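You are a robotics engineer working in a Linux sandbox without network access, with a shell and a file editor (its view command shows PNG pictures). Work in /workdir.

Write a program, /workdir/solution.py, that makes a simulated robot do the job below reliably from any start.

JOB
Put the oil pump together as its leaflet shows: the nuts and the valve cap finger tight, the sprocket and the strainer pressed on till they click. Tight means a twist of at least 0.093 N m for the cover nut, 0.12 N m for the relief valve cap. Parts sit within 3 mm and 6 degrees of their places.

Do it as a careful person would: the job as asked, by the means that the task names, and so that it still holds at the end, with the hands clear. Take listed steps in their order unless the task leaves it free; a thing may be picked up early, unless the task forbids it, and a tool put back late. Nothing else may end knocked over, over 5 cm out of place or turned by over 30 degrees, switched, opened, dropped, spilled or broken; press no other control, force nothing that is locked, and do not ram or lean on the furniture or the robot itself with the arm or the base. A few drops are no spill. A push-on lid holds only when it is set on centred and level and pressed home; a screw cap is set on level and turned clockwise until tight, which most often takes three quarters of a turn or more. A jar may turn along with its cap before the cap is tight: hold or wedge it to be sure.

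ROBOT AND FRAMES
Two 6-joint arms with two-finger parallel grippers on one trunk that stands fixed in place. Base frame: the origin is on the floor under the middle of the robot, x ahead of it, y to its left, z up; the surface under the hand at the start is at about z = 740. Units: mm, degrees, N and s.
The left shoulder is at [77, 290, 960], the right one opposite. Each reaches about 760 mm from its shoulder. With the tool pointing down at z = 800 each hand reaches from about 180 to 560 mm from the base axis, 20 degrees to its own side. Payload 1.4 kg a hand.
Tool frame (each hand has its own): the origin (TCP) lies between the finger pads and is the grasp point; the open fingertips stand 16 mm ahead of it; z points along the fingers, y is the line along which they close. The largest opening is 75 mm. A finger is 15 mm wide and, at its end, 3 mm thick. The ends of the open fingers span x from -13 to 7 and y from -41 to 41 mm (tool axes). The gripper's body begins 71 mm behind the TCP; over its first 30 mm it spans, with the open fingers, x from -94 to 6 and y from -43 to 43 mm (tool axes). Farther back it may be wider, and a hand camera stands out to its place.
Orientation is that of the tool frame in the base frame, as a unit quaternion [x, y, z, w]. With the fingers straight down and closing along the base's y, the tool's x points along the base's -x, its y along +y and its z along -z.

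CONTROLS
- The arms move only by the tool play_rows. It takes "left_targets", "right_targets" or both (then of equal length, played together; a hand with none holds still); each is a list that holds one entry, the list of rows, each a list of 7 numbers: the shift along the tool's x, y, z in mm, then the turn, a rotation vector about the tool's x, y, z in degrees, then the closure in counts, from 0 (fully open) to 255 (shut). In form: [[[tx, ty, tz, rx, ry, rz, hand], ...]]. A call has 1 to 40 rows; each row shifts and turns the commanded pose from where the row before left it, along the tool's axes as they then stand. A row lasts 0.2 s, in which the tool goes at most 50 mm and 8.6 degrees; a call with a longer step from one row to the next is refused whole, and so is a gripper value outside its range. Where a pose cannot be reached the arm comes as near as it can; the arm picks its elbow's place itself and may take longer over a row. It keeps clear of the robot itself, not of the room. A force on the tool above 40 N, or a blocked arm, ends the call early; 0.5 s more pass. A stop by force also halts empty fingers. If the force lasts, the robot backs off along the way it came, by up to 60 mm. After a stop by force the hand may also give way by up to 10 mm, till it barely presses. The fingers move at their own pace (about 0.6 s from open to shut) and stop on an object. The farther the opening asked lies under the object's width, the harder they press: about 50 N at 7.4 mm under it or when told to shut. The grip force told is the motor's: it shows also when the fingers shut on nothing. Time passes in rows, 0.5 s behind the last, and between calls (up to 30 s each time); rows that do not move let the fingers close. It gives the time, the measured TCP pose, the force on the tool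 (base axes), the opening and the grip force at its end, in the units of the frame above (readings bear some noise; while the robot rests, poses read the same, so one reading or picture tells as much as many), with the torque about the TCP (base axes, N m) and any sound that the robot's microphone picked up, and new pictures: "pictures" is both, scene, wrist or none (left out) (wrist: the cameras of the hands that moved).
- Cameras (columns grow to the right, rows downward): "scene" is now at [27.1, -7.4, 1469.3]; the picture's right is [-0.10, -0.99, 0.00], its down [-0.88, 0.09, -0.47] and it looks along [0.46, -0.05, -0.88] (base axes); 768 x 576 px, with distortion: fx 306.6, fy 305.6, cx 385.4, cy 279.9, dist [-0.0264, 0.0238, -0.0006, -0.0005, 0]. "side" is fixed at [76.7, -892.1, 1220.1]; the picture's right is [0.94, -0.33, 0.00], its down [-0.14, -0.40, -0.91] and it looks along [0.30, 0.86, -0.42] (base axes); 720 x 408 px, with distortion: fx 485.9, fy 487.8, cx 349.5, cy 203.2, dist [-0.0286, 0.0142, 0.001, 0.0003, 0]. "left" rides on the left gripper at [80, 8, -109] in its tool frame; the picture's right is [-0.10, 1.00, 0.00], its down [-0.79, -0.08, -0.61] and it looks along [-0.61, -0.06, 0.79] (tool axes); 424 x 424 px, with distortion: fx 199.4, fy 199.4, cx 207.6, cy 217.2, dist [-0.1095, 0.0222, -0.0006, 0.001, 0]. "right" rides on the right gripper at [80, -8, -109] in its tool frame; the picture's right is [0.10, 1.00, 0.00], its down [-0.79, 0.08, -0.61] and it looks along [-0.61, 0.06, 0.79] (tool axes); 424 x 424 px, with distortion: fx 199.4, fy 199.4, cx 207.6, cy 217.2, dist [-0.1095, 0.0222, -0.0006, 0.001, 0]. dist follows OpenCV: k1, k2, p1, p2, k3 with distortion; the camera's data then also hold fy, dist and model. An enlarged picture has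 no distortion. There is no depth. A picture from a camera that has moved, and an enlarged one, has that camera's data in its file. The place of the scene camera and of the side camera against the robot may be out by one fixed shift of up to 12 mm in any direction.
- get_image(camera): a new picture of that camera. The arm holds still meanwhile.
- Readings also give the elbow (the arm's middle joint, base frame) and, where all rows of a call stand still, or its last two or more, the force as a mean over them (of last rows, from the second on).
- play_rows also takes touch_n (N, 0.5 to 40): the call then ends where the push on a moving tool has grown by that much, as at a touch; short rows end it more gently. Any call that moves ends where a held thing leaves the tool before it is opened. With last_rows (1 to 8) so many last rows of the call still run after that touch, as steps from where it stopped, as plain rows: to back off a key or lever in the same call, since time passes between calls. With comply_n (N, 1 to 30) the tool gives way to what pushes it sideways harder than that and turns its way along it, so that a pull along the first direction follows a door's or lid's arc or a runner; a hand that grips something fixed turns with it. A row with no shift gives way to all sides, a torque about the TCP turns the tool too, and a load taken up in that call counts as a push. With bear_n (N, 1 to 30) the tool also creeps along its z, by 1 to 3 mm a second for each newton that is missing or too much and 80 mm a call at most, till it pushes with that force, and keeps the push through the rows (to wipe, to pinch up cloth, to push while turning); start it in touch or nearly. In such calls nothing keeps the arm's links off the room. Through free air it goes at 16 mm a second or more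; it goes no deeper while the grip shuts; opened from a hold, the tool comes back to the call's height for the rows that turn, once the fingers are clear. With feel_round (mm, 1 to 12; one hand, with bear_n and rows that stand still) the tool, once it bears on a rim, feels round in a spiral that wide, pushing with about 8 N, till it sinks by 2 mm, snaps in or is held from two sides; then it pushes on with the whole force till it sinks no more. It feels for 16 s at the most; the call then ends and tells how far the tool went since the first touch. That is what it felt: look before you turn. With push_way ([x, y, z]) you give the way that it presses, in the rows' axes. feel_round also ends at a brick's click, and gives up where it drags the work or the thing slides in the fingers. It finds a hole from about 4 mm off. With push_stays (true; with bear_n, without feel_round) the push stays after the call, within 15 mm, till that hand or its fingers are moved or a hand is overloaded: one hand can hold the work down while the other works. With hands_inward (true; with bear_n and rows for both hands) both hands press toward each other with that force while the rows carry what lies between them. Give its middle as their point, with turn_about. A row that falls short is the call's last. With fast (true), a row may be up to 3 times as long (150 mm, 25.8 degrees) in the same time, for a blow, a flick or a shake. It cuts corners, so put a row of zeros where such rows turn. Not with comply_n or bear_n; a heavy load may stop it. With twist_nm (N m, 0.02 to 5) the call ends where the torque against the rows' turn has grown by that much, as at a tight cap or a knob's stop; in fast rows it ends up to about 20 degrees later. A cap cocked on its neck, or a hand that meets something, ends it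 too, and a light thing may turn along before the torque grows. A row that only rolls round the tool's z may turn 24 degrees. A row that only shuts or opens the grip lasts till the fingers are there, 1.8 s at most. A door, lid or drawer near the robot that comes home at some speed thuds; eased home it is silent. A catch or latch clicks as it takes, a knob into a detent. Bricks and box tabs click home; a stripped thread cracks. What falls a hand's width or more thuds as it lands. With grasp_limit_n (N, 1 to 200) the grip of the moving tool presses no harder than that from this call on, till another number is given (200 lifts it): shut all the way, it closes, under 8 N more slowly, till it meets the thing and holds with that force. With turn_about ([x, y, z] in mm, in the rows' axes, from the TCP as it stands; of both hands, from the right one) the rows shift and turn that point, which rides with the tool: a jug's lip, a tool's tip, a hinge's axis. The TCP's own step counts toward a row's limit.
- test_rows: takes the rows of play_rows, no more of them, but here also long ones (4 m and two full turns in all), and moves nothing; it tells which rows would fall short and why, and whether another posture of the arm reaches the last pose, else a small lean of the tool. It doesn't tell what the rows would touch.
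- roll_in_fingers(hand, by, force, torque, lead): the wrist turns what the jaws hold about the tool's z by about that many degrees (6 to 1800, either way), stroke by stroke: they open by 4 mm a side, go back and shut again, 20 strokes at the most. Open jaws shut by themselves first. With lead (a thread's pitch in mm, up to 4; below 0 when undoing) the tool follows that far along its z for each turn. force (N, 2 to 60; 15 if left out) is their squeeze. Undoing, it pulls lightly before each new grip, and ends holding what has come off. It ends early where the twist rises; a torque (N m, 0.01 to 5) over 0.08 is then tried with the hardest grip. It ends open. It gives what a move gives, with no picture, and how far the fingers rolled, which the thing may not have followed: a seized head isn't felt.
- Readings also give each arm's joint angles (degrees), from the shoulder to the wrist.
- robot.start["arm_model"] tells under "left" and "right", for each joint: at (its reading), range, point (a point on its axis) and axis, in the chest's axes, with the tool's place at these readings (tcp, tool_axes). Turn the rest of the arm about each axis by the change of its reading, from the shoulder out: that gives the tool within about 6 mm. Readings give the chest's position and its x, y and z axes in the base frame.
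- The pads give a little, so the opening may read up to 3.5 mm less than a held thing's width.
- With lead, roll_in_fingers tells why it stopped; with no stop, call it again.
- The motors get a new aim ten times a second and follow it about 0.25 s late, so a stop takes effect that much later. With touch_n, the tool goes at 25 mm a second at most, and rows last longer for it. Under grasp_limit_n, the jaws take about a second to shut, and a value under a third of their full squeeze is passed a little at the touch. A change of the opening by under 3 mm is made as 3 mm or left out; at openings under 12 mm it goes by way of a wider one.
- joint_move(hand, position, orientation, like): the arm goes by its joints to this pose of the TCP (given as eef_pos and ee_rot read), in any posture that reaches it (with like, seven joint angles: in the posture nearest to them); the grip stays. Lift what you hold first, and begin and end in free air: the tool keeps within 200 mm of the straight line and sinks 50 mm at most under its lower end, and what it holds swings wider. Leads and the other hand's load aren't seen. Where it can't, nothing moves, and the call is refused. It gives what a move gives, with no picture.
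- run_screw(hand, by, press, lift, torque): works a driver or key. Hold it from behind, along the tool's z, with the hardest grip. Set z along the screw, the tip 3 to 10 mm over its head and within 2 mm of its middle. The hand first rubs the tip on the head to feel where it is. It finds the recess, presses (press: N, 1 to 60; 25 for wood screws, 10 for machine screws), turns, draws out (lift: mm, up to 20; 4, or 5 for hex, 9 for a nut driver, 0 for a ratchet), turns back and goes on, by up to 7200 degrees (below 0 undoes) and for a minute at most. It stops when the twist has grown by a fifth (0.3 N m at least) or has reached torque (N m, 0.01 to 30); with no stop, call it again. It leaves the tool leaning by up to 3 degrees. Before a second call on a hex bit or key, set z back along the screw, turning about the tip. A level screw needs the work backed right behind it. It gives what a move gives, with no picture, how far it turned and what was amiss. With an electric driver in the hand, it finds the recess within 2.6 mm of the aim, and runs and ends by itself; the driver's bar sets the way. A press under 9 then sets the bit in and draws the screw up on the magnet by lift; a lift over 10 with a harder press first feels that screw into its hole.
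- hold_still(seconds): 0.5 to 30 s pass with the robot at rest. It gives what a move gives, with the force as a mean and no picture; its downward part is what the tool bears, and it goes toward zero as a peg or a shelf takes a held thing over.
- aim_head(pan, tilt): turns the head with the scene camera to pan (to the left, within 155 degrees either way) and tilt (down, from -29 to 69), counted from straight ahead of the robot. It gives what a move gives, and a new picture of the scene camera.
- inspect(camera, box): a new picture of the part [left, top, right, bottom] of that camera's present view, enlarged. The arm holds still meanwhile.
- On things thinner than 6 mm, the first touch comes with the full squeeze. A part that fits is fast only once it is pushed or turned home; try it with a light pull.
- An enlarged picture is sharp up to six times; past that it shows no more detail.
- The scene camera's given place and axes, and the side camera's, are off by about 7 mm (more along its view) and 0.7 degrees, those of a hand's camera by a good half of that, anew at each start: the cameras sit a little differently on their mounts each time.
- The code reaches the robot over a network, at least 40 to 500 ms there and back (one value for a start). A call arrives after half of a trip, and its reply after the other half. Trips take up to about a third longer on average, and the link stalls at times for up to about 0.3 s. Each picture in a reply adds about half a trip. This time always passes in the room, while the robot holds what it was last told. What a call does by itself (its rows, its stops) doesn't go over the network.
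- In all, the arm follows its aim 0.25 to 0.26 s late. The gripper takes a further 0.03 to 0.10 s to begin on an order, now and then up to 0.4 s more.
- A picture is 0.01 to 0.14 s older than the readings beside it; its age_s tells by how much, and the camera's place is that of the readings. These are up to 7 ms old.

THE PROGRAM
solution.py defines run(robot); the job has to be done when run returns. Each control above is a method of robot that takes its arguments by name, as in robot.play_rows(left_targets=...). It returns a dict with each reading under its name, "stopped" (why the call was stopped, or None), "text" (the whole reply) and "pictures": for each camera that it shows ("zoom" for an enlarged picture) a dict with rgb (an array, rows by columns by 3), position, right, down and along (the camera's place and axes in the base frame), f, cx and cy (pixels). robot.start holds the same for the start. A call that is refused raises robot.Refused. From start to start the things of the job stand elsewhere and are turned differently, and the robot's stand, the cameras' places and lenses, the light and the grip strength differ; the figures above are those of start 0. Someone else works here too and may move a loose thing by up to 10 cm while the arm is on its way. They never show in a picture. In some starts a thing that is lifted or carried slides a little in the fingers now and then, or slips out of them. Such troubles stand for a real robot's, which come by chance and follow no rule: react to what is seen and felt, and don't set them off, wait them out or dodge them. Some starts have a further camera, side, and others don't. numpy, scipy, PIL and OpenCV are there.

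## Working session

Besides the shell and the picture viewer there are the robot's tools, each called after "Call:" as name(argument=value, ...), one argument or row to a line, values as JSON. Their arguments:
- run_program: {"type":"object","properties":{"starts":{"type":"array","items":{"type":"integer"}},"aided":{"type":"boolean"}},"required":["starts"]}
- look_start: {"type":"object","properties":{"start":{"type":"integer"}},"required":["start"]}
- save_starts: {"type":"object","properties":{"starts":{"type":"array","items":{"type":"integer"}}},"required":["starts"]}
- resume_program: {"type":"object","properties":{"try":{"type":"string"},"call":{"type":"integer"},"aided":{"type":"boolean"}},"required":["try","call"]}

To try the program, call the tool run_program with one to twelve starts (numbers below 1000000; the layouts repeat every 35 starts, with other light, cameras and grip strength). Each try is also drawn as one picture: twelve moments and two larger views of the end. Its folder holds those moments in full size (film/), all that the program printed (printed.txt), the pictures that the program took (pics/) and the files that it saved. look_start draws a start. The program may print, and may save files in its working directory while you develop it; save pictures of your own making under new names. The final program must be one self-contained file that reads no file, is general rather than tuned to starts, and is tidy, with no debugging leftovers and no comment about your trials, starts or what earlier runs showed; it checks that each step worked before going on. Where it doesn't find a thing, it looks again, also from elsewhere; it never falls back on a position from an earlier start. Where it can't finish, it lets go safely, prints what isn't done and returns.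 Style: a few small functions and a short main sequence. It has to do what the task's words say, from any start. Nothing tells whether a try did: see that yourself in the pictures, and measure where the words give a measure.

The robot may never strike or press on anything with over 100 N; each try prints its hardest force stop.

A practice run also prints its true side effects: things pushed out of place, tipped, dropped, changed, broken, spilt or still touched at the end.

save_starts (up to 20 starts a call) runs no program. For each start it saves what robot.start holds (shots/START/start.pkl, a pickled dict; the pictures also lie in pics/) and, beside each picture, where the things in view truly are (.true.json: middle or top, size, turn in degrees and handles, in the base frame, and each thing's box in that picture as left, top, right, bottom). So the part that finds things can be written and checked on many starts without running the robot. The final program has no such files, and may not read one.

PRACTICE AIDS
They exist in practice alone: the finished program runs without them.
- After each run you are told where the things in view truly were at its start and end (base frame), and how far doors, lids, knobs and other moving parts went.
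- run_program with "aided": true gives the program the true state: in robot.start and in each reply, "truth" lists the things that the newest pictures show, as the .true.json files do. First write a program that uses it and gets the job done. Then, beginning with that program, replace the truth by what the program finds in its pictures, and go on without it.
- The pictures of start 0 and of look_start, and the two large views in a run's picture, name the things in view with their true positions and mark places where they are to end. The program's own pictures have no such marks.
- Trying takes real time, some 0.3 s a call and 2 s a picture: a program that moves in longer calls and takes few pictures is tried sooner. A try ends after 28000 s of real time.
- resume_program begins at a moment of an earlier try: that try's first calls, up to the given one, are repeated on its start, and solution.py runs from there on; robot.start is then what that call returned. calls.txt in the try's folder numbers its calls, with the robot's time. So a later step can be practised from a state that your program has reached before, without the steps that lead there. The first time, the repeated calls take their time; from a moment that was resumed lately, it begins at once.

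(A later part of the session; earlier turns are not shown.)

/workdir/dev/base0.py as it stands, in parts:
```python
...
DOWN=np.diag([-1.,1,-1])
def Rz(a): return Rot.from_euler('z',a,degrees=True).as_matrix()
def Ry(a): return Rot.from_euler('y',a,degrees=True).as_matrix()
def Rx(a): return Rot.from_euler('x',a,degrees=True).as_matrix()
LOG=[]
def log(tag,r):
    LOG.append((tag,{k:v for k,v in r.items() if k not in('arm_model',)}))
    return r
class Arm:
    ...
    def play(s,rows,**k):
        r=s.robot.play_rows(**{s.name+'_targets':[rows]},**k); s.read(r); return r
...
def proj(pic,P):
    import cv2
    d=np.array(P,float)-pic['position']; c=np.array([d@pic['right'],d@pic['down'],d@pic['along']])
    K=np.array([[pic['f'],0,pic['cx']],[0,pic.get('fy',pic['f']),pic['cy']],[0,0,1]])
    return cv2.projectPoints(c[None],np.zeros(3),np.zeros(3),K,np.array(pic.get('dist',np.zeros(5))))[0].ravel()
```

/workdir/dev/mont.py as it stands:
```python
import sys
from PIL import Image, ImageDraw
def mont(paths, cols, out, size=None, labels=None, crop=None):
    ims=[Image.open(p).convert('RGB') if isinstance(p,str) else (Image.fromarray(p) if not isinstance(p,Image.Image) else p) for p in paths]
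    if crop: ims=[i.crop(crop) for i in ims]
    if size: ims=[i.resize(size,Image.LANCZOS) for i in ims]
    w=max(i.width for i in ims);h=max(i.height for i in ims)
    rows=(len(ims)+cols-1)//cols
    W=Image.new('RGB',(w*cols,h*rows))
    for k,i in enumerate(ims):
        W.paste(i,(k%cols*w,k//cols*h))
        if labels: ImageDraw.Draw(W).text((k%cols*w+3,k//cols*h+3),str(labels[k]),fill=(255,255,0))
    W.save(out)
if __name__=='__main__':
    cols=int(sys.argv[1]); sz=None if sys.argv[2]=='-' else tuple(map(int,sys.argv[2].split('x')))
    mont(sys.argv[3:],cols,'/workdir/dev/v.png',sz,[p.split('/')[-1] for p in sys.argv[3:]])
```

View /workdir/dev/v.png

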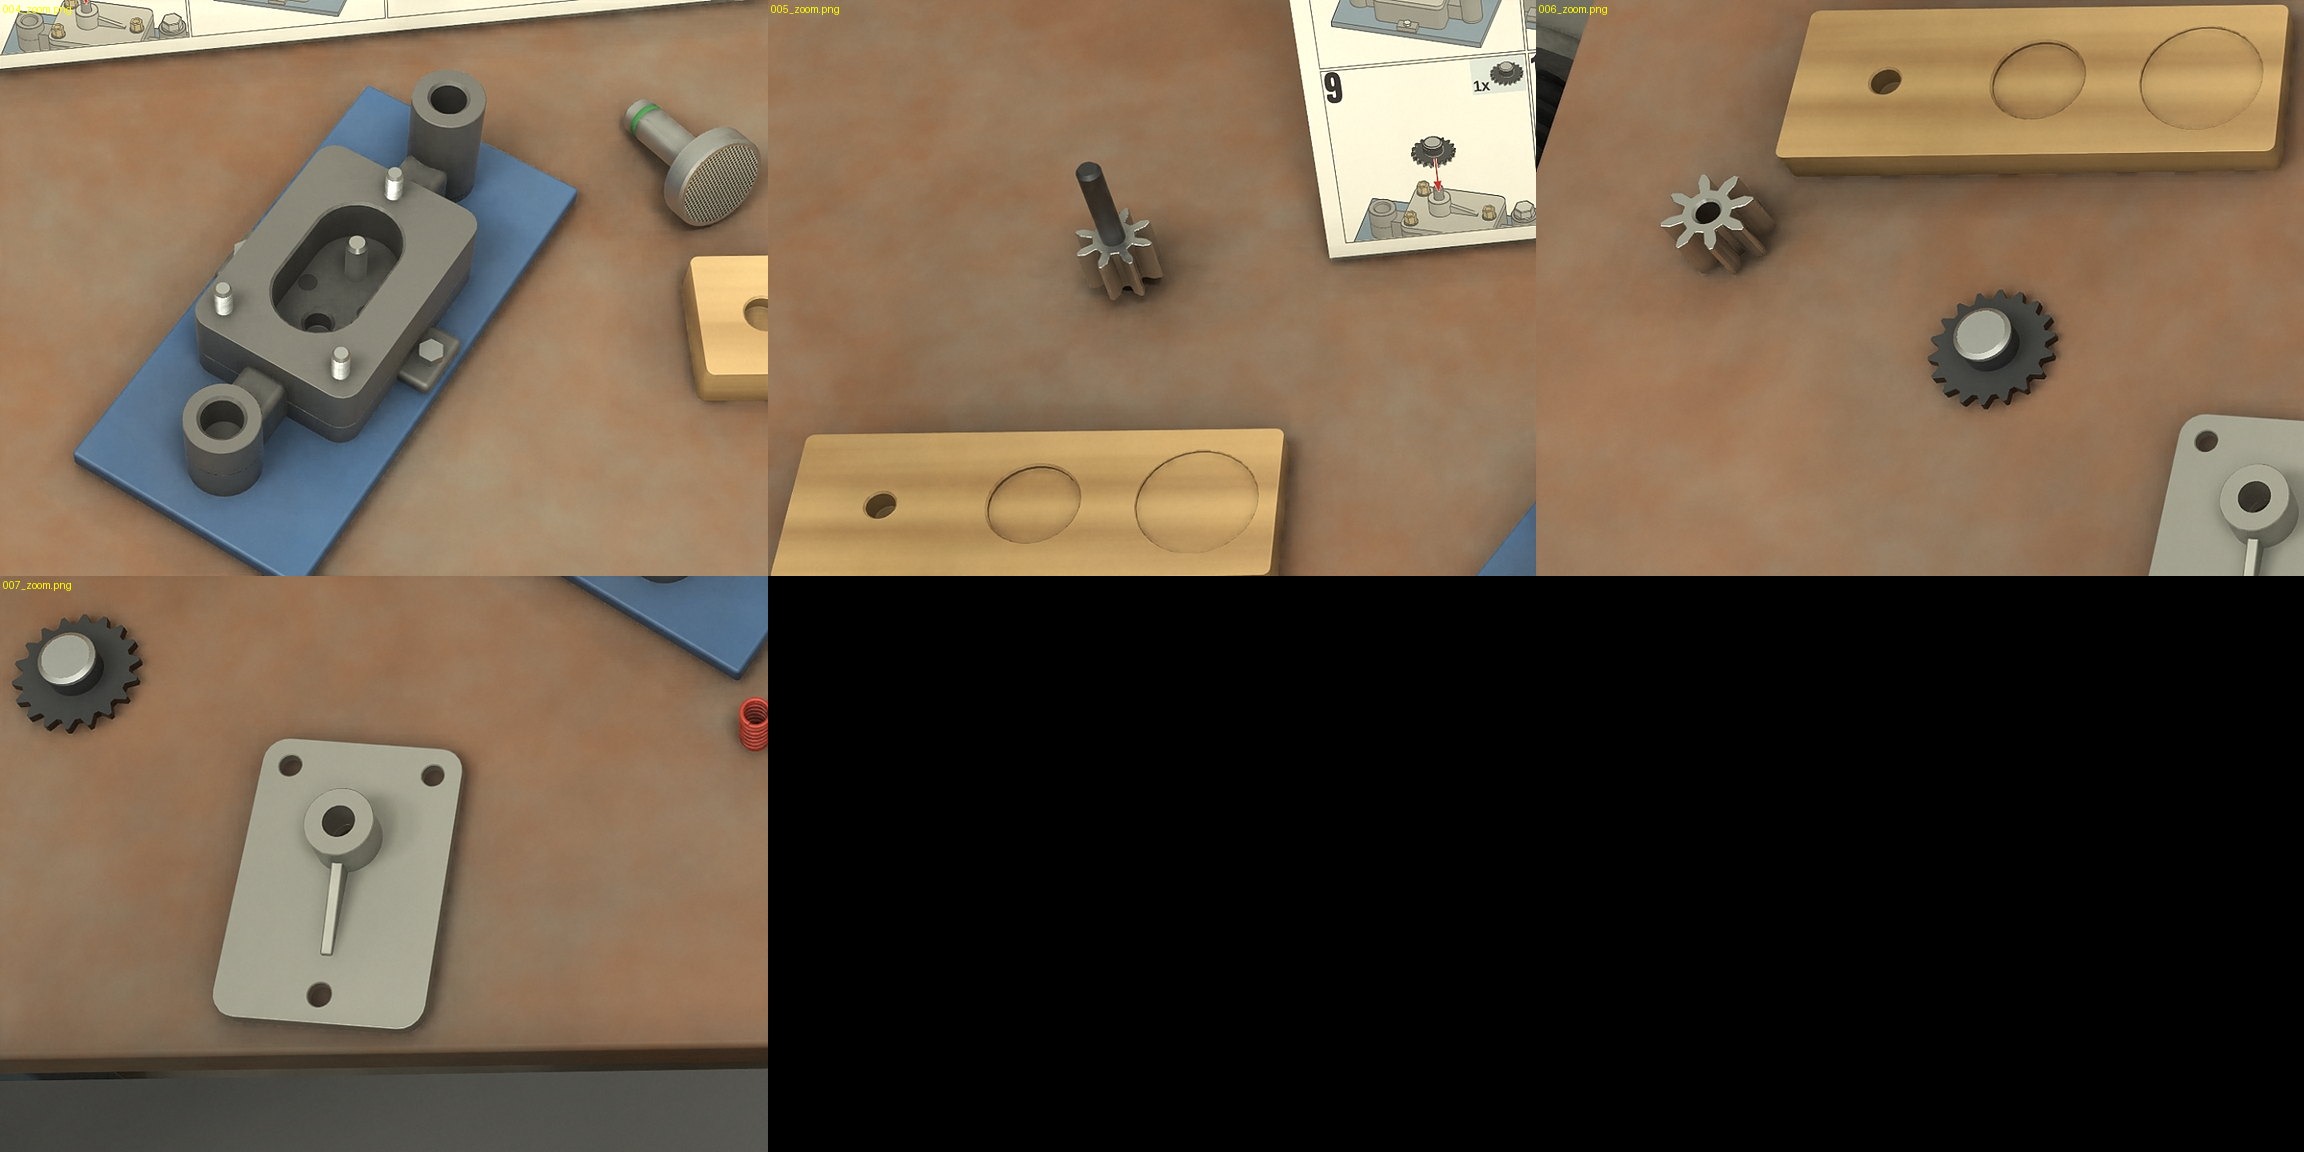

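```bash
cd /workdir/dev; python3 mont.py 4 - $(ls ../runs/004_start0/pics/0[1-3]*.png | tail -n +2) ../runs/004_start0/pics/04[01]*.png; cp v.png v1.png;  python3 mont.py 4 - $(ls ../runs/004_start0/pics/0[4-6]*.png | tail -n +3)
```

```text
(no output)
```

View /workdir/dev/v1.png

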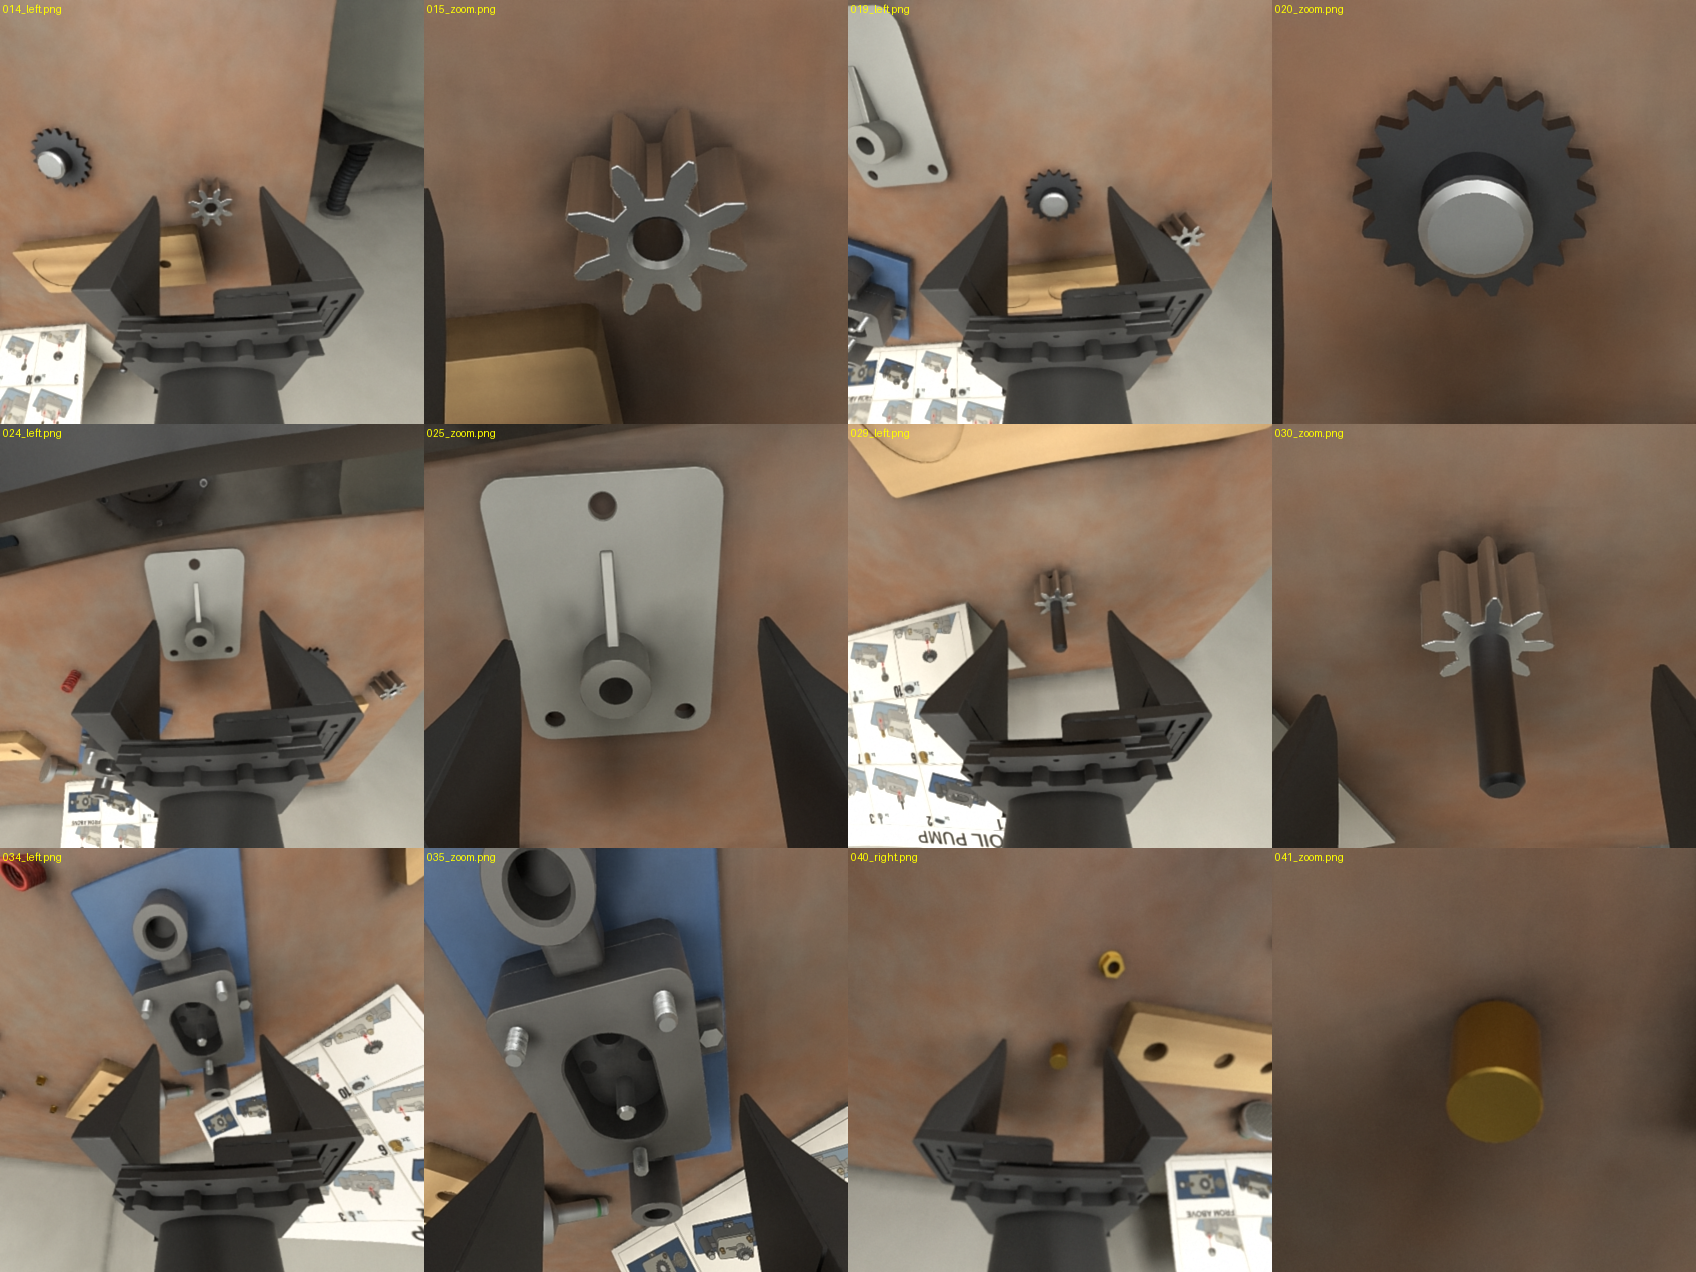

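View /workdir/dev/v.png

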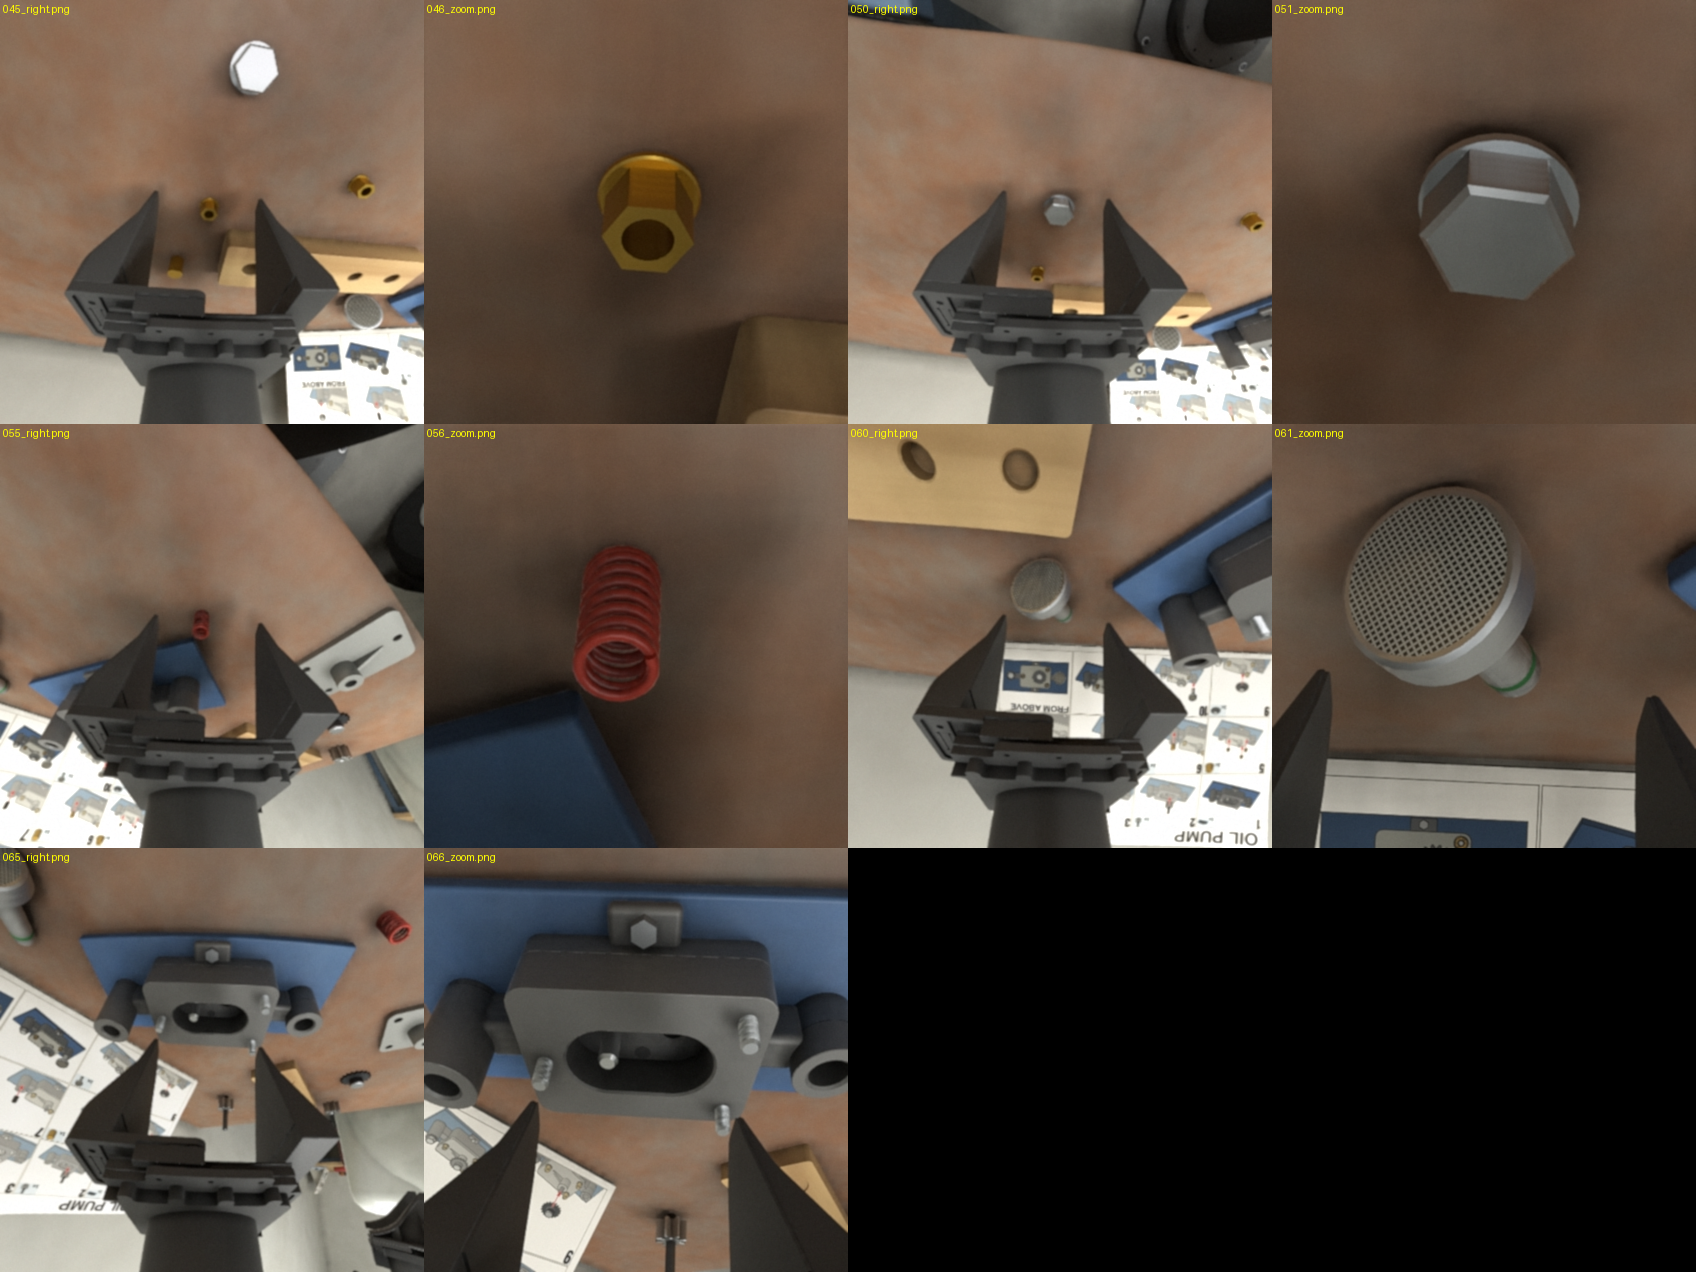

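```bash
cd /workdir/dev; python3 - <<'E'
import pickle,numpy as np,json
np.set_printoptions(suppress=True,linewidth=200,precision=2)
from scipy.spatial.transform import Rotation as Rot
for s in range(35):
    st=pickle.load(open(f'../shots/{s}/start.pkl','rb'))
    o=[]
    for h in('left','right'):
        o.append(f"{np.round(st[h+'_eef_pos']).astype(int)} {np.round(st[h+'_joint angles']).astype(int)}")
    lf=None
    for c in ('scene','side','left','right'):
        for t in json.load(open(f'../shots/{s}/pics/000_{c}.true.json'))['things']:
            if 'leaflet' in t['name']: lf=(t['centre'],t['yaw'],t['size'])
    print(s,*o,st['pictures']['left']['f'],st['pictures']['scene']['f'],lf if s<3 else lf and lf[:2])
# canonical model at zero
for s in (0,5,26):
  st=pickle.load(open(f'../shots/{s}/start.pkl','rb'))
  for h in('left','right'):
    m=st['arm_model'][h]
    P=np.array(m['point']+[m['tcp']]);A=np.array(m['axis']);T=np.array(m['tool_axes']).T
    for j in range(6,-1,-1):
        if j==2: continue
        R=Rot.from_rotvec(-A[j]*(m['at'][j]-(90 if j==5 else 0)),degrees=True).as_matrix()
        P[j+1:]=(P[j+1:]-P[j])@R.T+P[j];A[j+1:]=A[j+1:]@R.T;T=R@T
    print(s,h,P.round(1).tolist(),A.round(2).tolist(),T.round(2).tolist())
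E
```

```text
0 [ 313  121 1000] [31 16  0 81 82 90 31] [ 302 -140 1011] [29 13  0 83 84 90 29] 199.4 306.6 None
1 [347 189 971] [18 17  0 87 76 90 18] [ 318 -101  970] [33 20  0 84 77 90 33] 199.4 344.1 ([741.0, -58.0, 873.0], -93.0, [420.0, 193.0, 265.0])
2 [ 287  174 1022] [25  6  0 89 85 90 25] [ 290 -420  968] [-23   6   0 101  73  91 -23] 199.4 340.8 None
3 [ 264  336 1030] [-8 -4  0 97 87 90 -8] [ 315 -347  967] [ -9   7   0 100  73  90  -9] 199.4 419.2 None
4 [345 194 972] [18 16  0 88 76 90 18] [321 -92 971] [34 22  0 81 78 90 34] 199.4 350.8 None
5 [342 266 971] [ 6 13  0 92 76 90  6] [ 290 -423 1023] [-24   6   0  88  85  91 -23] 199.4 306.7 None
6 [293 263 972] [  7   2   0 105  74  90   7] [ 296 -406  969] [-20   6   0 101  73  91 -20] 199.4 370.7 None
7 [268  54 972] [44 17  0 86 76 90 44] [ 297 -155  972] [27  9  0 96 74 90 27] 199.4 393.9 None
8 [350 281 971] [ 3 14  0 91 75 90  3] [ 303 -394  970] [-18   6   0 100  73  91 -18] 199.4 416.5 None
9 [266  63 973] [43 16  0 89 76 90 43] [ 341 -198  971] [17 15  0 90 75 90 17] 199.4 318.2 ([711.0, -178.0, 873.0], -94.0)
10 [302 142 972] [29 12  0 93 75 90 29] [ 312 -115  997] [32 17  0 81 82 90 32] 199.4 314.0 None
11 [314 238 971] [12  7  0 99 74 90 11] [ 296 -403  968] [-20   6   0 101  73  91 -20] 199.4 309.8 None
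12 [310 123 972] [31 15  0 89 75 90 31] [ 269 -450  969] [-30   4   0 102  73  91 -30] 199.4 330.2 None
13 [272 286 972] [  3  -3   0 110  74  90   3] [ 304 -386  966] [-16   6   0 101  73  91 -16] 199.4 318.7 None
14 [307 250 972] [ 10   5   0 101  74  90  10] [ 307 -379  967] [-15   6   0 101  73  91 -14] 199.4 312.2 None
15 [363 260 971] [ 7 17  0 87 76 90  7] [272 -15 971] [48 25  0 76 79 90 48] 199.4 377.4 ([764.0, 155.0, 873.0], -85.0)
16 [ 298  149 1013] [28 11  0 85 84 90 28] [ 255 -473  998] [-36   5   0  96  79  91 -35] 199.4 334.3 None
17 [ 269   51 1007] [45 19  0 77 84 90 44] [ 337 -202  972] [17 15  0 90 76 90 17] 199.4 358.7 None
18 [ 299  258 1014] [ 8  4  0 93 83 90  8] [ 294 -409  968] [-21   6   0 101  73  91 -21] 199.4 334.5 None
19 [310 120 971] [31 16  0 88 76 90 31] [318 -97 970] [34 21  0 82 77 90 34] 199.4 405.4 None
20 [308 131 972] [30 14  0 90 76 90 30] [ 297 -154 1002] [27 10  0 89 81 90 27] 199.4 319.5 None
21 [309 248 972] [ 10   5   0 101  74  90  10] [272 -32 971] [46 22  0 81 78 90 46] 199.4 396.7 None
22 [ 284  179 1015] [24  4  0 92 83 90 24] [ 293 -408  968] [-21   6   0 101  73  91 -21] 199.4 347.7 None
23 [323 227 972] [13  9  0 96 74 90 13] [ 289 -414  968] [-22   6   0 102  73  91 -22] 199.4 339.6 None
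24 [ 294  265 1017] [ 7  2  0 94 84 90  7] [ 308 -374  966] [-14   7   0 101  73  91 -14] 199.4 323.7 None
25 [ 286  173 1006] [25  6  0 92 82 90 25] [ 278 -443  970] [-28   6   0 101  73  91 -28] 199.4 391.2 None
26 [269 -53 974] [54 38  0 55 86 90 54] [ 326 -340  972] [-7  9  0 97 74 90 -8] 199.4 361.4 ([537.0, -653.0, 873.0], -137.0)
27 [324 225 971] [14 10  0 96 75 90 14] [264 -72 972] [43 14  0 91 75 90 42] 199.4 322.1 ([691.0, 136.0, 873.0], -97.0)
28 [266  63 971] [44 16  0 88 76 90 43] [ 314 -238  971] [11  7  0 99 74 90 12] 199.4 370.7 None
29 [330 281 974] [ 3  9  0 96 75 90  3] [ 291 -412  968] [-22   6   0 101  73  91 -22] 199.4 395.8 None
30 [319  95 972] [34 21  0 82 78 90 34] [ 259 -468  999] [-34   5   0  95  79  91 -34] 199.4 410.9 None
31 [263  69 972] [43 14  0 90 75 90 43] [ 296 -156  972] [27  9  0 96 74 90 27] 199.4 402.0 None
32 [324 225 999] [14 10  0 90 80 90 14] [ 289 -415  966] [-22   6   0 102  73  91 -22] 199.4 344.4 None
33 [293 158 996] [27  9  0 91 81 90 27] [ 257  -92 1010] [41 11  0 86 83 90 41] 199.4 368.0 None
34 [326 222 971] [14 11  0 95 74 90 14] [ 295 -408  969] [-21   6   0 101  73  91 -21] 199.4 411.6 None
0 left [[60.0, 300.0, -40.9], [80.0, 300.0, 0.0], [80.0, 300.0, 0.0], [80.0, 300.0, 264.0], [20.0, 300.0, 508.9], [-19.6, 300.0, 582.9], [19.9, 300.0, 618.2], [63.9, 300.0, 749.3]] [[0.0, 0.0, -1.0], [0.0, 1.0, 0.0], [0.0, 0.0, 0.0], [0.0, 1.0, 0.0], [0.0, 1.0, -0.0], [-1.0, 0.0, -0.0], [0.0, 0.0, -1.0]] [[1.0, 0.0, -0.0], [-0.0, 1.0, -0.0], [0.0, 0.0, 1.0]]
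0 right [[60.0, -300.0, -40.9], [80.1, -300.0, 0.0], [80.1, -300.0, 0.0], [80.0, -300.0, 264.0], [20.0, -300.0, 509.0], [-19.6, -300.0, 583.1], [20.0, -300.0, 618.3], [63.9, -300.0, 749.3]] [[0.0, 0.0, 1.0], [-0.0, 1.0, 0.0], [0.0, 0.0, 0.0], [-0.0, 1.0, -0.0], [-0.0, 1.0, 0.0], [1.0, 0.0, -0.0], [0.0, -0.0, 1.0]] [[1.0, -0.0, 0.0], [0.0, 1.0, -0.0], [-0.0, 0.0, 1.0]]
5 left [[60.0, 300.0, -40.9], [80.0, 300.0, 0.0], [80.0, 300.0, 0.0], [80.0, 300.0, 264.0], [20.0, 299.9, 509.0], [-19.5, 300.0, 582.9], [20.0, 300.0, 618.2], [64.0, 300.0, 749.2]] [[0.0, 0.0, -1.0], [-0.0, 1.0, 0.0], [0.0, 0.0, 0.0], [-0.0, 1.0, 0.0], [-0.0, 1.0, -0.0], [-1.0, -0.0, 0.0], [-0.0, -0.0, -1.0]] [[1.0, -0.0, 0.0], [0.0, 1.0, 0.0], [-0.0, -0.0, 1.0]]
5 right [[60.0, -300.0, -40.9], [80.0, -300.0, 0.0], [80.0, -300.0, 0.0], [80.0, -300.0, 264.0], [20.0, -300.0, 509.1], [-19.4, -300.0, 583.1], [20.1, -300.0, 618.4], [64.1, -300.1, 749.4]] [[0.0, 0.0, 1.0], [0.0, 1.0, 0.0], [0.0, 0.0, 0.0], [0.0, 1.0, 0.0], [0.0, 1.0, -0.0], [1.0, -0.0, 0.0], [-0.0, 0.0, 1.0]] [[1.0, 0.0, -0.0], [-0.0, 1.0, 0.0], [0.0, 0.0, 1.0]]
26 left [[60.0, 300.0, -40.9], [80.0, 299.9, 0.0], [80.0, 299.9, 0.0], [80.0, 299.9, 264.0], [20.0, 300.0, 509.0], [-19.6, 300.0, 583.0], [19.9, 300.0, 618.3], [63.9, 300.0, 749.3]] [[0.0, 0.0, -1.0], [-0.0, 1.0, 0.0], [0.0, 0.0, 0.0], [-0.0, 1.0, 0.0], [-0.0, 1.0, 0.0], [-1.0, -0.0, -0.0], [0.0, 0.0, -1.0]] [[1.0, 0.0, -0.0], [-0.0, 1.0, -0.0], [0.0, 0.0, 1.0]]
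26 right [[60.0, -300.0, -40.9], [80.0, -300.0, 0.0], [80.0, -300.0, 0.0], [80.0, -299.9, 264.0], [20.0, -300.0, 509.0], [-19.4, -300.0, 582.9], [20.1, -300.0, 618.3], [64.1, -300.0, 749.3]] [[0.0, 0.0, 1.0], [-0.0, 1.0, 0.0], [0.0, 0.0, 0.0], [-0.0, 1.0, 0.0], [-0.0, 1.0, 0.0], [1.0, 0.0, -0.0], [0.0, -0.0, 1.0]] [[1.0, -0.0, 0.0], [0.0, 1.0, -0.0], [-0.0, 0.0, 1.0]]
```

```bash
cd /workdir; cat >> dev/base0.py <<'E'
def rot(axis,a):
    return Rot.from_euler(axis,np.asarray(a,float),degrees=True).as_matrix()
def fk(side,q):
    """q: yaw (ccw), shoulder, elbow, pitch, sway, roll"""
    R=rot('z',q[0]); p=np.array([60,300*side,960.])+R@[20,0,0]
    R=R@rot('y',q[1]); p=p+R@[0,0,264]
    R=R@rot('y',q[2]); p=p+R@[-60,0,245]
    R=R@rot('y',q[3]); p=p+R@[0,0,74]
    R=R@rot('x',q[4])@rot('z',q[5]); return p+R@[44,0,166.3],R
def ik(side,p,R):
    w=np.array(p)-R@[44,0,166.3]-[60,300*side,960.]
    q0=np.degrees(np.arctan2(w[1],w[0])); M=rot('z',-q0)@R
    s,q4,q5=Rot.from_matrix(M).as_euler('YXZ',degrees=True); s%=360
    x=np.hypot(w[0],w[1])-20-74*np.sin(np.radians(s)); z=w[2]-74*np.cos(np.radians(s))
    l2=np.hypot(60,245); d=np.hypot(x,z); c=(d*d-264**2-l2**2)/(2*264*l2)
    if abs(c)>1: return None
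    e=np.arccos(c); q1=np.degrees(np.arctan2(x,z)-np.arctan2(l2*np.sin(e),264+l2*c)); q2=np.degrees(e+np.arctan2(60,245))
    return np.array([q0,q1,q2,s-q1-q2,q4,q5])
def okq(q): return q is not None and 20<q[2]<170 and abs(q[3])<86 and abs(q[4])<85 and abs(q[5])<115
def jrows(A,q1,g=None):
    side=1 if A.name=='left' else -1
    q0=ik(side,A.cp,A.cR); n=1
    while True:
        P=[fk(side,q0+(q1-q0)*t) for t in np.linspace(0,1,n+1)]
        if all(np.linalg.norm(a[0]-b[0])<45 and Rot.from_matrix(a[1].T@b[1]).magnitude()<np.radians(8) for a,b in zip(P,P[1:])): break
        n+=1
    return sum([A.rows(p,R,step=50,ang=8.5,g=g) for p,R in P[1:]],[])
def park(A): 
    side=1 if A.name=='left' else -1
    return A.play(jrows(A,np.array([50*side,-5,98,84,0,0.])))
E
cat dev/base0.py > solution.py; cat >> solution.py <<'E'
def run(robot):
    L=Arm(robot,'left'); R=Arm(robot,'right')
    T={t['name']:t for t in robot.start['truth']}
    log('start',robot.start)
    park(L); park(R)
    r=log('scene',robot.aim_head(pan=0,tilt=60))
    pic=r['pictures']['scene']
    B=np.array(T['oil pump body']['centre'])
    def zoom(tag,cam,pic,P,w,h=None):
        u,v=proj(pic,P); h=h or w
        return log(tag,robot.inspect(camera=cam,box=[u-w/2,v-h/2,u+w/2,v+h/2]))
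    zoom('scenebody','scene',pic,B,150,112)
    rng=np.random.default_rng(int(B[0]))
    for A,side in ((L,1),(R,-1)):
        n=0
        log('fing',robot.inspect(camera=A.name,box=[135,135,285,285]))
        for k in range(3000):
            yaw=rng.uniform(-150,150); Rm=Rz(yaw)@Ry(-rng.uniform(-20,45))@Rx(rng.uniform(-20,20)*(n%2))@DOWN
            p=B+[rng.uniform(-60,60),rng.uniform(-60,60),rng.uniform(95,130)]
            q=ik(side,p,Rm)
            cam=p+Rm@[80,0,-109]; ax=Rm@[-.61,0,.79]; d=B-cam
            if not okq(q) or (p+Rm@[-94,0,-100])[0]>620 or np.degrees(np.arccos(d@ax/np.linalg.norm(d)))>25 or d@(Rm@[-.79,0,-.61])>-10: continue
            if n==0: A.play(jrows(A,ik(side,[330,120*side,940],DOWN)))
            rows=jrows(A,q)
            if len(rows)>38: rows0,rows=rows[:20],rows[20:]; A.play(rows0)
            r=A.play(rows+[[0]*7],pictures='wrist'); r['cmd']=(A.cp.copy(),A.cR.copy()); log('w',r)
            zoom('wz',A.name,r['pictures'][A.name],B,230)
            n+=1
            if n==14: break
        A.play(jrows(A,ik(side,[400,200*side,900],Rz(-20*side)@DOWN)))
        if side==1:
          for ax in range(3):
            for d in [1]*5+[-1]*10+[1]*5:
                r=A.play(A.rows(A.cp+np.eye(3)[ax]*d*1.5,A.cR)); r['cmd']=(A.cp.copy(),A.cR.copy()); log('fr',r)
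        A.play(A.rows(A.cp,A.cR,g=170)*3); log('fing2',robot.inspect(camera=A.name,box=[160,160,260,260]))
        A.play(A.rows(A.cp,A.cR,g=255)*3); log('fing2',robot.inspect(camera=A.name,box=[160,160,260,260]))
        A.g=0
        r=A.play(jrows(A,ik(side,[400,100*side,1000],Rz(-90*side)@Ry(-30)@DOWN)))
        zoom('fingside','scene',pic,A.p+[0,0,40],160,120)
        park(A)
    pickle.dump(LOG,open('log.pkl','wb'))
E
```

```text
(no output)
```

Call:
run_program(
  starts=[0,8,13,19],
  aided=true,
)

```text
start 0: the program ran to its end; ended at 231 s after 140 calls; force stops 0; side effects: none; picture: runs/005_start0/film.png
truly, at the start (base frame, mm): oil pump body middle [487.0, -41.0, 776.0], turned -34.0 degrees; drive gear middle [630.0, 237.0, 782.0], turned 123.0 degrees; idler gear middle [416.0, 391.0, 753.0], turned -116.0 degrees; pump cover middle [265.0, 141.0, 755.0], turned 175.0 degrees; relief plunger middle [500.0, -483.0, 751.0], turned -18.0 degrees; relief spring middle [326.0, -28.0, 754.0], turned 151.0 degrees; cover nut middle [305.0, -247.0, 746.0], turned 133.0 degrees; cover nut middle [379.0, -333.0, 746.0], turned 5.0 degrees; cover nut middle [420.0, -456.0, 746.0], turned 2.0 degrees; drive sprocket middle [359.0, 264.0, 750.0], turned -179.0 degrees; relief valve cap middle [314.0, -443.0, 749.0], turned 179.0 degrees; pickup strainer middle [577.0, -209.0, 757.0], turned 86.0 degrees; gear board middle [487.0, 260.0, 749.0], turned -90.0 degrees; valve board middle [477.0, -320.0, 752.0], turned -90.0 degrees
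truly, at the end (base frame, mm): oil pump body middle [487.0, -41.0, 776.0], turned -34.0 degrees; drive gear middle [630.0, 237.0, 782.0], turned 123.0 degrees; idler gear middle [416.0, 391.0, 753.0], turned -116.0 degrees; pump cover middle [265.0, 141.0, 755.0], turned 175.0 degrees; relief plunger middle [500.0, -483.0, 751.0], turned -18.0 degrees; relief spring middle [326.0, -28.0, 754.0], turned 151.0 degrees; cover nut middle [305.0, -247.0, 746.0], turned 133.0 degrees; cover nut middle [379.0, -333.0, 746.0], turned 5.0 degrees; cover nut middle [420.0, -456.0, 746.0], turned 2.0 degrees; drive sprocket middle [359.0, 264.0, 750.0], turned -179.0 degrees; relief valve cap middle [314.0, -443.0, 749.0], turned 179.0 degrees; pickup strainer middle [577.0, -209.0, 757.0], turned 86.0 degrees; valve board middle [477.0, -320.0, 752.0], turned -90.0 degrees; gear board middle [487.0, 260.0, 749.0], turned -90.0 degrees
truly, parts that move: brake pad box right front ear turns from 90 (shut) to 0 (open) degrees: -0 at the start, -0 to -0 on the way, -0 at the end

start 8: the program ran to its end; ended at 182 s after 140 calls; force stops 0; side effects: none; picture: runs/005_start8/film.png
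truly, at the start (base frame, mm): oil pump body middle [402.0, 15.0, 776.0], turned -159.0 degrees; drive gear middle [255.0, 308.0, 782.0], turned -55.0 degrees; idler gear middle [335.0, 221.0, 753.0], turned 18.0 degrees; pump cover middle [215.0, 196.0, 755.0], turned 176.0 degrees; relief plunger middle [315.0, -332.0, 748.0], turned -92.0 degrees; relief spring middle [289.0, -199.0, 754.0], turned -145.0 degrees; cover nut middle [227.0, -92.0, 746.0], turned -60.0 degrees; cover nut middle [566.0, -65.0, 746.0], turned 155.0 degrees; cover nut middle [349.0, -192.0, 746.0], turned -25.0 degrees; drive sprocket middle [396.0, 404.0, 750.0], turned 29.0 degrees; relief valve cap middle [222.0, -372.0, 749.0], turned -174.0 degrees; pickup strainer middle [424.0, -166.0, 757.0], turned 63.0 degrees; valve board middle [383.0, -359.0, 752.0], turned -81.0 degrees; gear board middle [424.0, 256.0, 749.0], turned -88.0 degrees
truly, at the end (base frame, mm): oil pump body middle [402.0, 15.0, 776.0], turned -159.0 degrees; drive gear middle [255.0, 308.0, 782.0], turned -55.0 degrees; idler gear middle [335.0, 221.0, 753.0], turned 18.0 degrees; pump cover middle [215.0, 196.0, 755.0], turned 176.0 degrees; relief plunger middle [315.0, -332.0, 748.0], turned -92.0 degrees; relief spring middle [289.0, -199.0, 754.0], turned -145.0 degrees; cover nut middle [227.0, -92.0, 746.0], turned -60.0 degrees; cover nut middle [566.0, -65.0, 746.0], turned 155.0 degrees; cover nut middle [349.0, -192.0, 746.0], turned -25.0 degrees; drive sprocket middle [396.0, 404.0, 750.0], turned 29.0 degrees; relief valve cap middle [222.0, -372.0, 749.0], turned -174.0 degrees; pickup strainer middle [424.0, -166.0, 757.0], turned 63.0 degrees; valve board middle [383.0, -359.0, 752.0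], turned -81.0 degrees; gear board middle [424.0, 256.0, 749.0], turned -88.0 degrees

start 13: the program ran to its end; ended at 238 s after 140 calls; force stops 0; side effects: none; picture: runs/005_start13/film.png
truly, at the start (base frame, mm): oil pump body middle [340.0, 59.0, 776.0], turned 44.0 degrees; drive gear middle [563.0, 297.0, 782.0], turned -161.0 degrees; idler gear middle [380.0, 231.0, 753.0], turned 4.0 degrees; pump cover middle [330.0, 397.0, 755.0], turned 41.0 degrees; relief plunger middle [275.0, -320.0, 751.0], turned 95.0 degrees; relief spring middle [575.0, 118.0, 754.0], turned 1.0 degrees; cover nut middle [528.0, -46.0, 746.0], turned 23.0 degrees; cover nut middle [564.0, -123.0, 746.0], turned 64.0 degrees; cover nut middle [370.0, -149.0, 746.0], turned 126.0 degrees; drive sprocket middle [457.0, 250.0, 761.0], turned 83.0 degrees; relief valve cap middle [579.0, 81.0, 749.0], turned -72.0 degrees; pickup strainer middle [440.0, -339.0, 757.0], turned -148.0 degrees; gear board middle [466.0, 376.0, 749.0], turned -89.0 degrees; valve board middle [464.0, -214.0, 752.0], turned -75.0 degrees
truly, at the end (base frame, mm): oil pump body middle [340.0, 59.0, 776.0], turned 44.0 degrees; drive gear middle [563.0, 297.0, 782.0], turned -161.0 degrees; idler gear middle [380.0, 231.0, 753.0], turned 4.0 degrees; pump cover middle [330.0, 397.0, 755.0], turned 41.0 degrees; relief plunger middle [275.0, -320.0, 751.0], turned 95.0 degrees; relief spring middle [575.0, 118.0, 754.0], turned 1.0 degrees; cover nut middle [528.0, -46.0, 746.0], turned 23.0 degrees; cover nut middle [564.0, -123.0, 746.0], turned 64.0 degrees; cover nut middle [370.0, -149.0, 746.0], turned 126.0 degrees; drive sprocket middle [457.0, 250.0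, 761.0], turned 83.0 degrees; relief valve cap middle [579.0, 81.0, 749.0], turned -72.0 degrees; pickup strainer middle [440.0, -339.0, 757.0], turned -148.0 degrees; gear board middle [466.0, 376.0, 749.0], turned -89.0 degrees; brake pad box inner wall middle [-76.0, -630.0, 741.0], turned to 0.0 degrees (shut 90.0, open 0.0); brake pad box right front ear middle [-124.0, -517.0, 741.0], turned to -0.0 degrees (shut 90.0, open 0.0)
truly, parts that move: brake pad box right front ear turns from 90 (shut) to 0 (open) degrees: -0 at the start, -0 to -0 on the way, -0 at the end; brake pad box inner wall turns from 90 (shut) to 0 (open) degrees: 0 at the start, 0 to 0 on the way, 0 at the end; brake pad box wall top turns from 90 (shut) to 0 (open) degrees: -0 at the start, -0 to -0 on the way, -0 at the end

start 19: the program ran to its end; ended at 207 s after 140 calls; force stops 0; side effects: none; picture: runs/005_start19/film.png
truly, at the start (base frame, mm): oil pump body middle [431.0, -23.0, 776.0], turned -88.0 degrees; drive gear middle [561.0, 221.0, 782.0], turned 157.0 degrees; idler gear middle [397.0, 395.0, 753.0], turned 108.0 degrees; pump cover middle [354.0, 258.0, 755.0], turned -80.0 degrees; relief plunger middle [538.0, -275.0, 751.0], turned 105.0 degrees; relief spring middle [578.0, -405.0, 754.0], turned -60.0 degrees; cover nut middle [235.0, -49.0, 746.0], turned -141.0 degrees; cover nut middle [578.0, -214.0, 746.0], turned -117.0 degrees; cover nut middle [373.0, -301.0, 746.0], turned 20.0 degrees; drive sprocket middle [555.0, -41.0, 750.0], turned 175.0 degrees; relief valve cap middle [358.0, -264.0, 749.0], turned 28.0 degrees; pickup strainer middle [327.0, -183.0, 757.0], turned 73.0 degrees; gear board middle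 [474.0, 275.0, 749.0], turned -85.0 degrees; valve board middle [477.0, -320.0, 752.0], turned -90.0 degrees
truly, at the end (base frame, mm): oil pump body middle [431.0, -23.0, 776.0], turned -88.0 degrees; drive gear middle [561.0, 221.0, 782.0], turned 157.0 degrees; idler gear middle [397.0, 395.0, 753.0], turned 108.0 degrees; pump cover middle [354.0, 258.0, 755.0], turned -80.0 degrees; relief plunger middle [538.0, -275.0, 751.0], turned 105.0 degrees; relief spring middle [578.0, -405.0, 754.0], turned -60.0 degrees; cover nut middle [235.0, -49.0, 746.0], turned -141.0 degrees; cover nut middle [578.0, -214.0, 746.0], turned -117.0 degrees; cover nut middle [373.0, -301.0, 746.0], turned 20.0 degrees; drive sprocket middle [555.0, -41.0, 750.0], turned 175.0 degrees; relief valve cap middle [358.0, -264.0, 749.0], turned 28.0 degrees; pickup strainer middle [327.0, -183.0, 757.0], turned 73.0 degrees; valve board middle [477.0, -320.0, 752.0], turned -90.0 degrees; gear board middle [474.0, 275.0, 749.0], turned -85.0 degrees
```

```bash
ls /workdir/runs
```

```text
003_start0
004_start0
005_start0
005_start13
005_start19
005_start8
```

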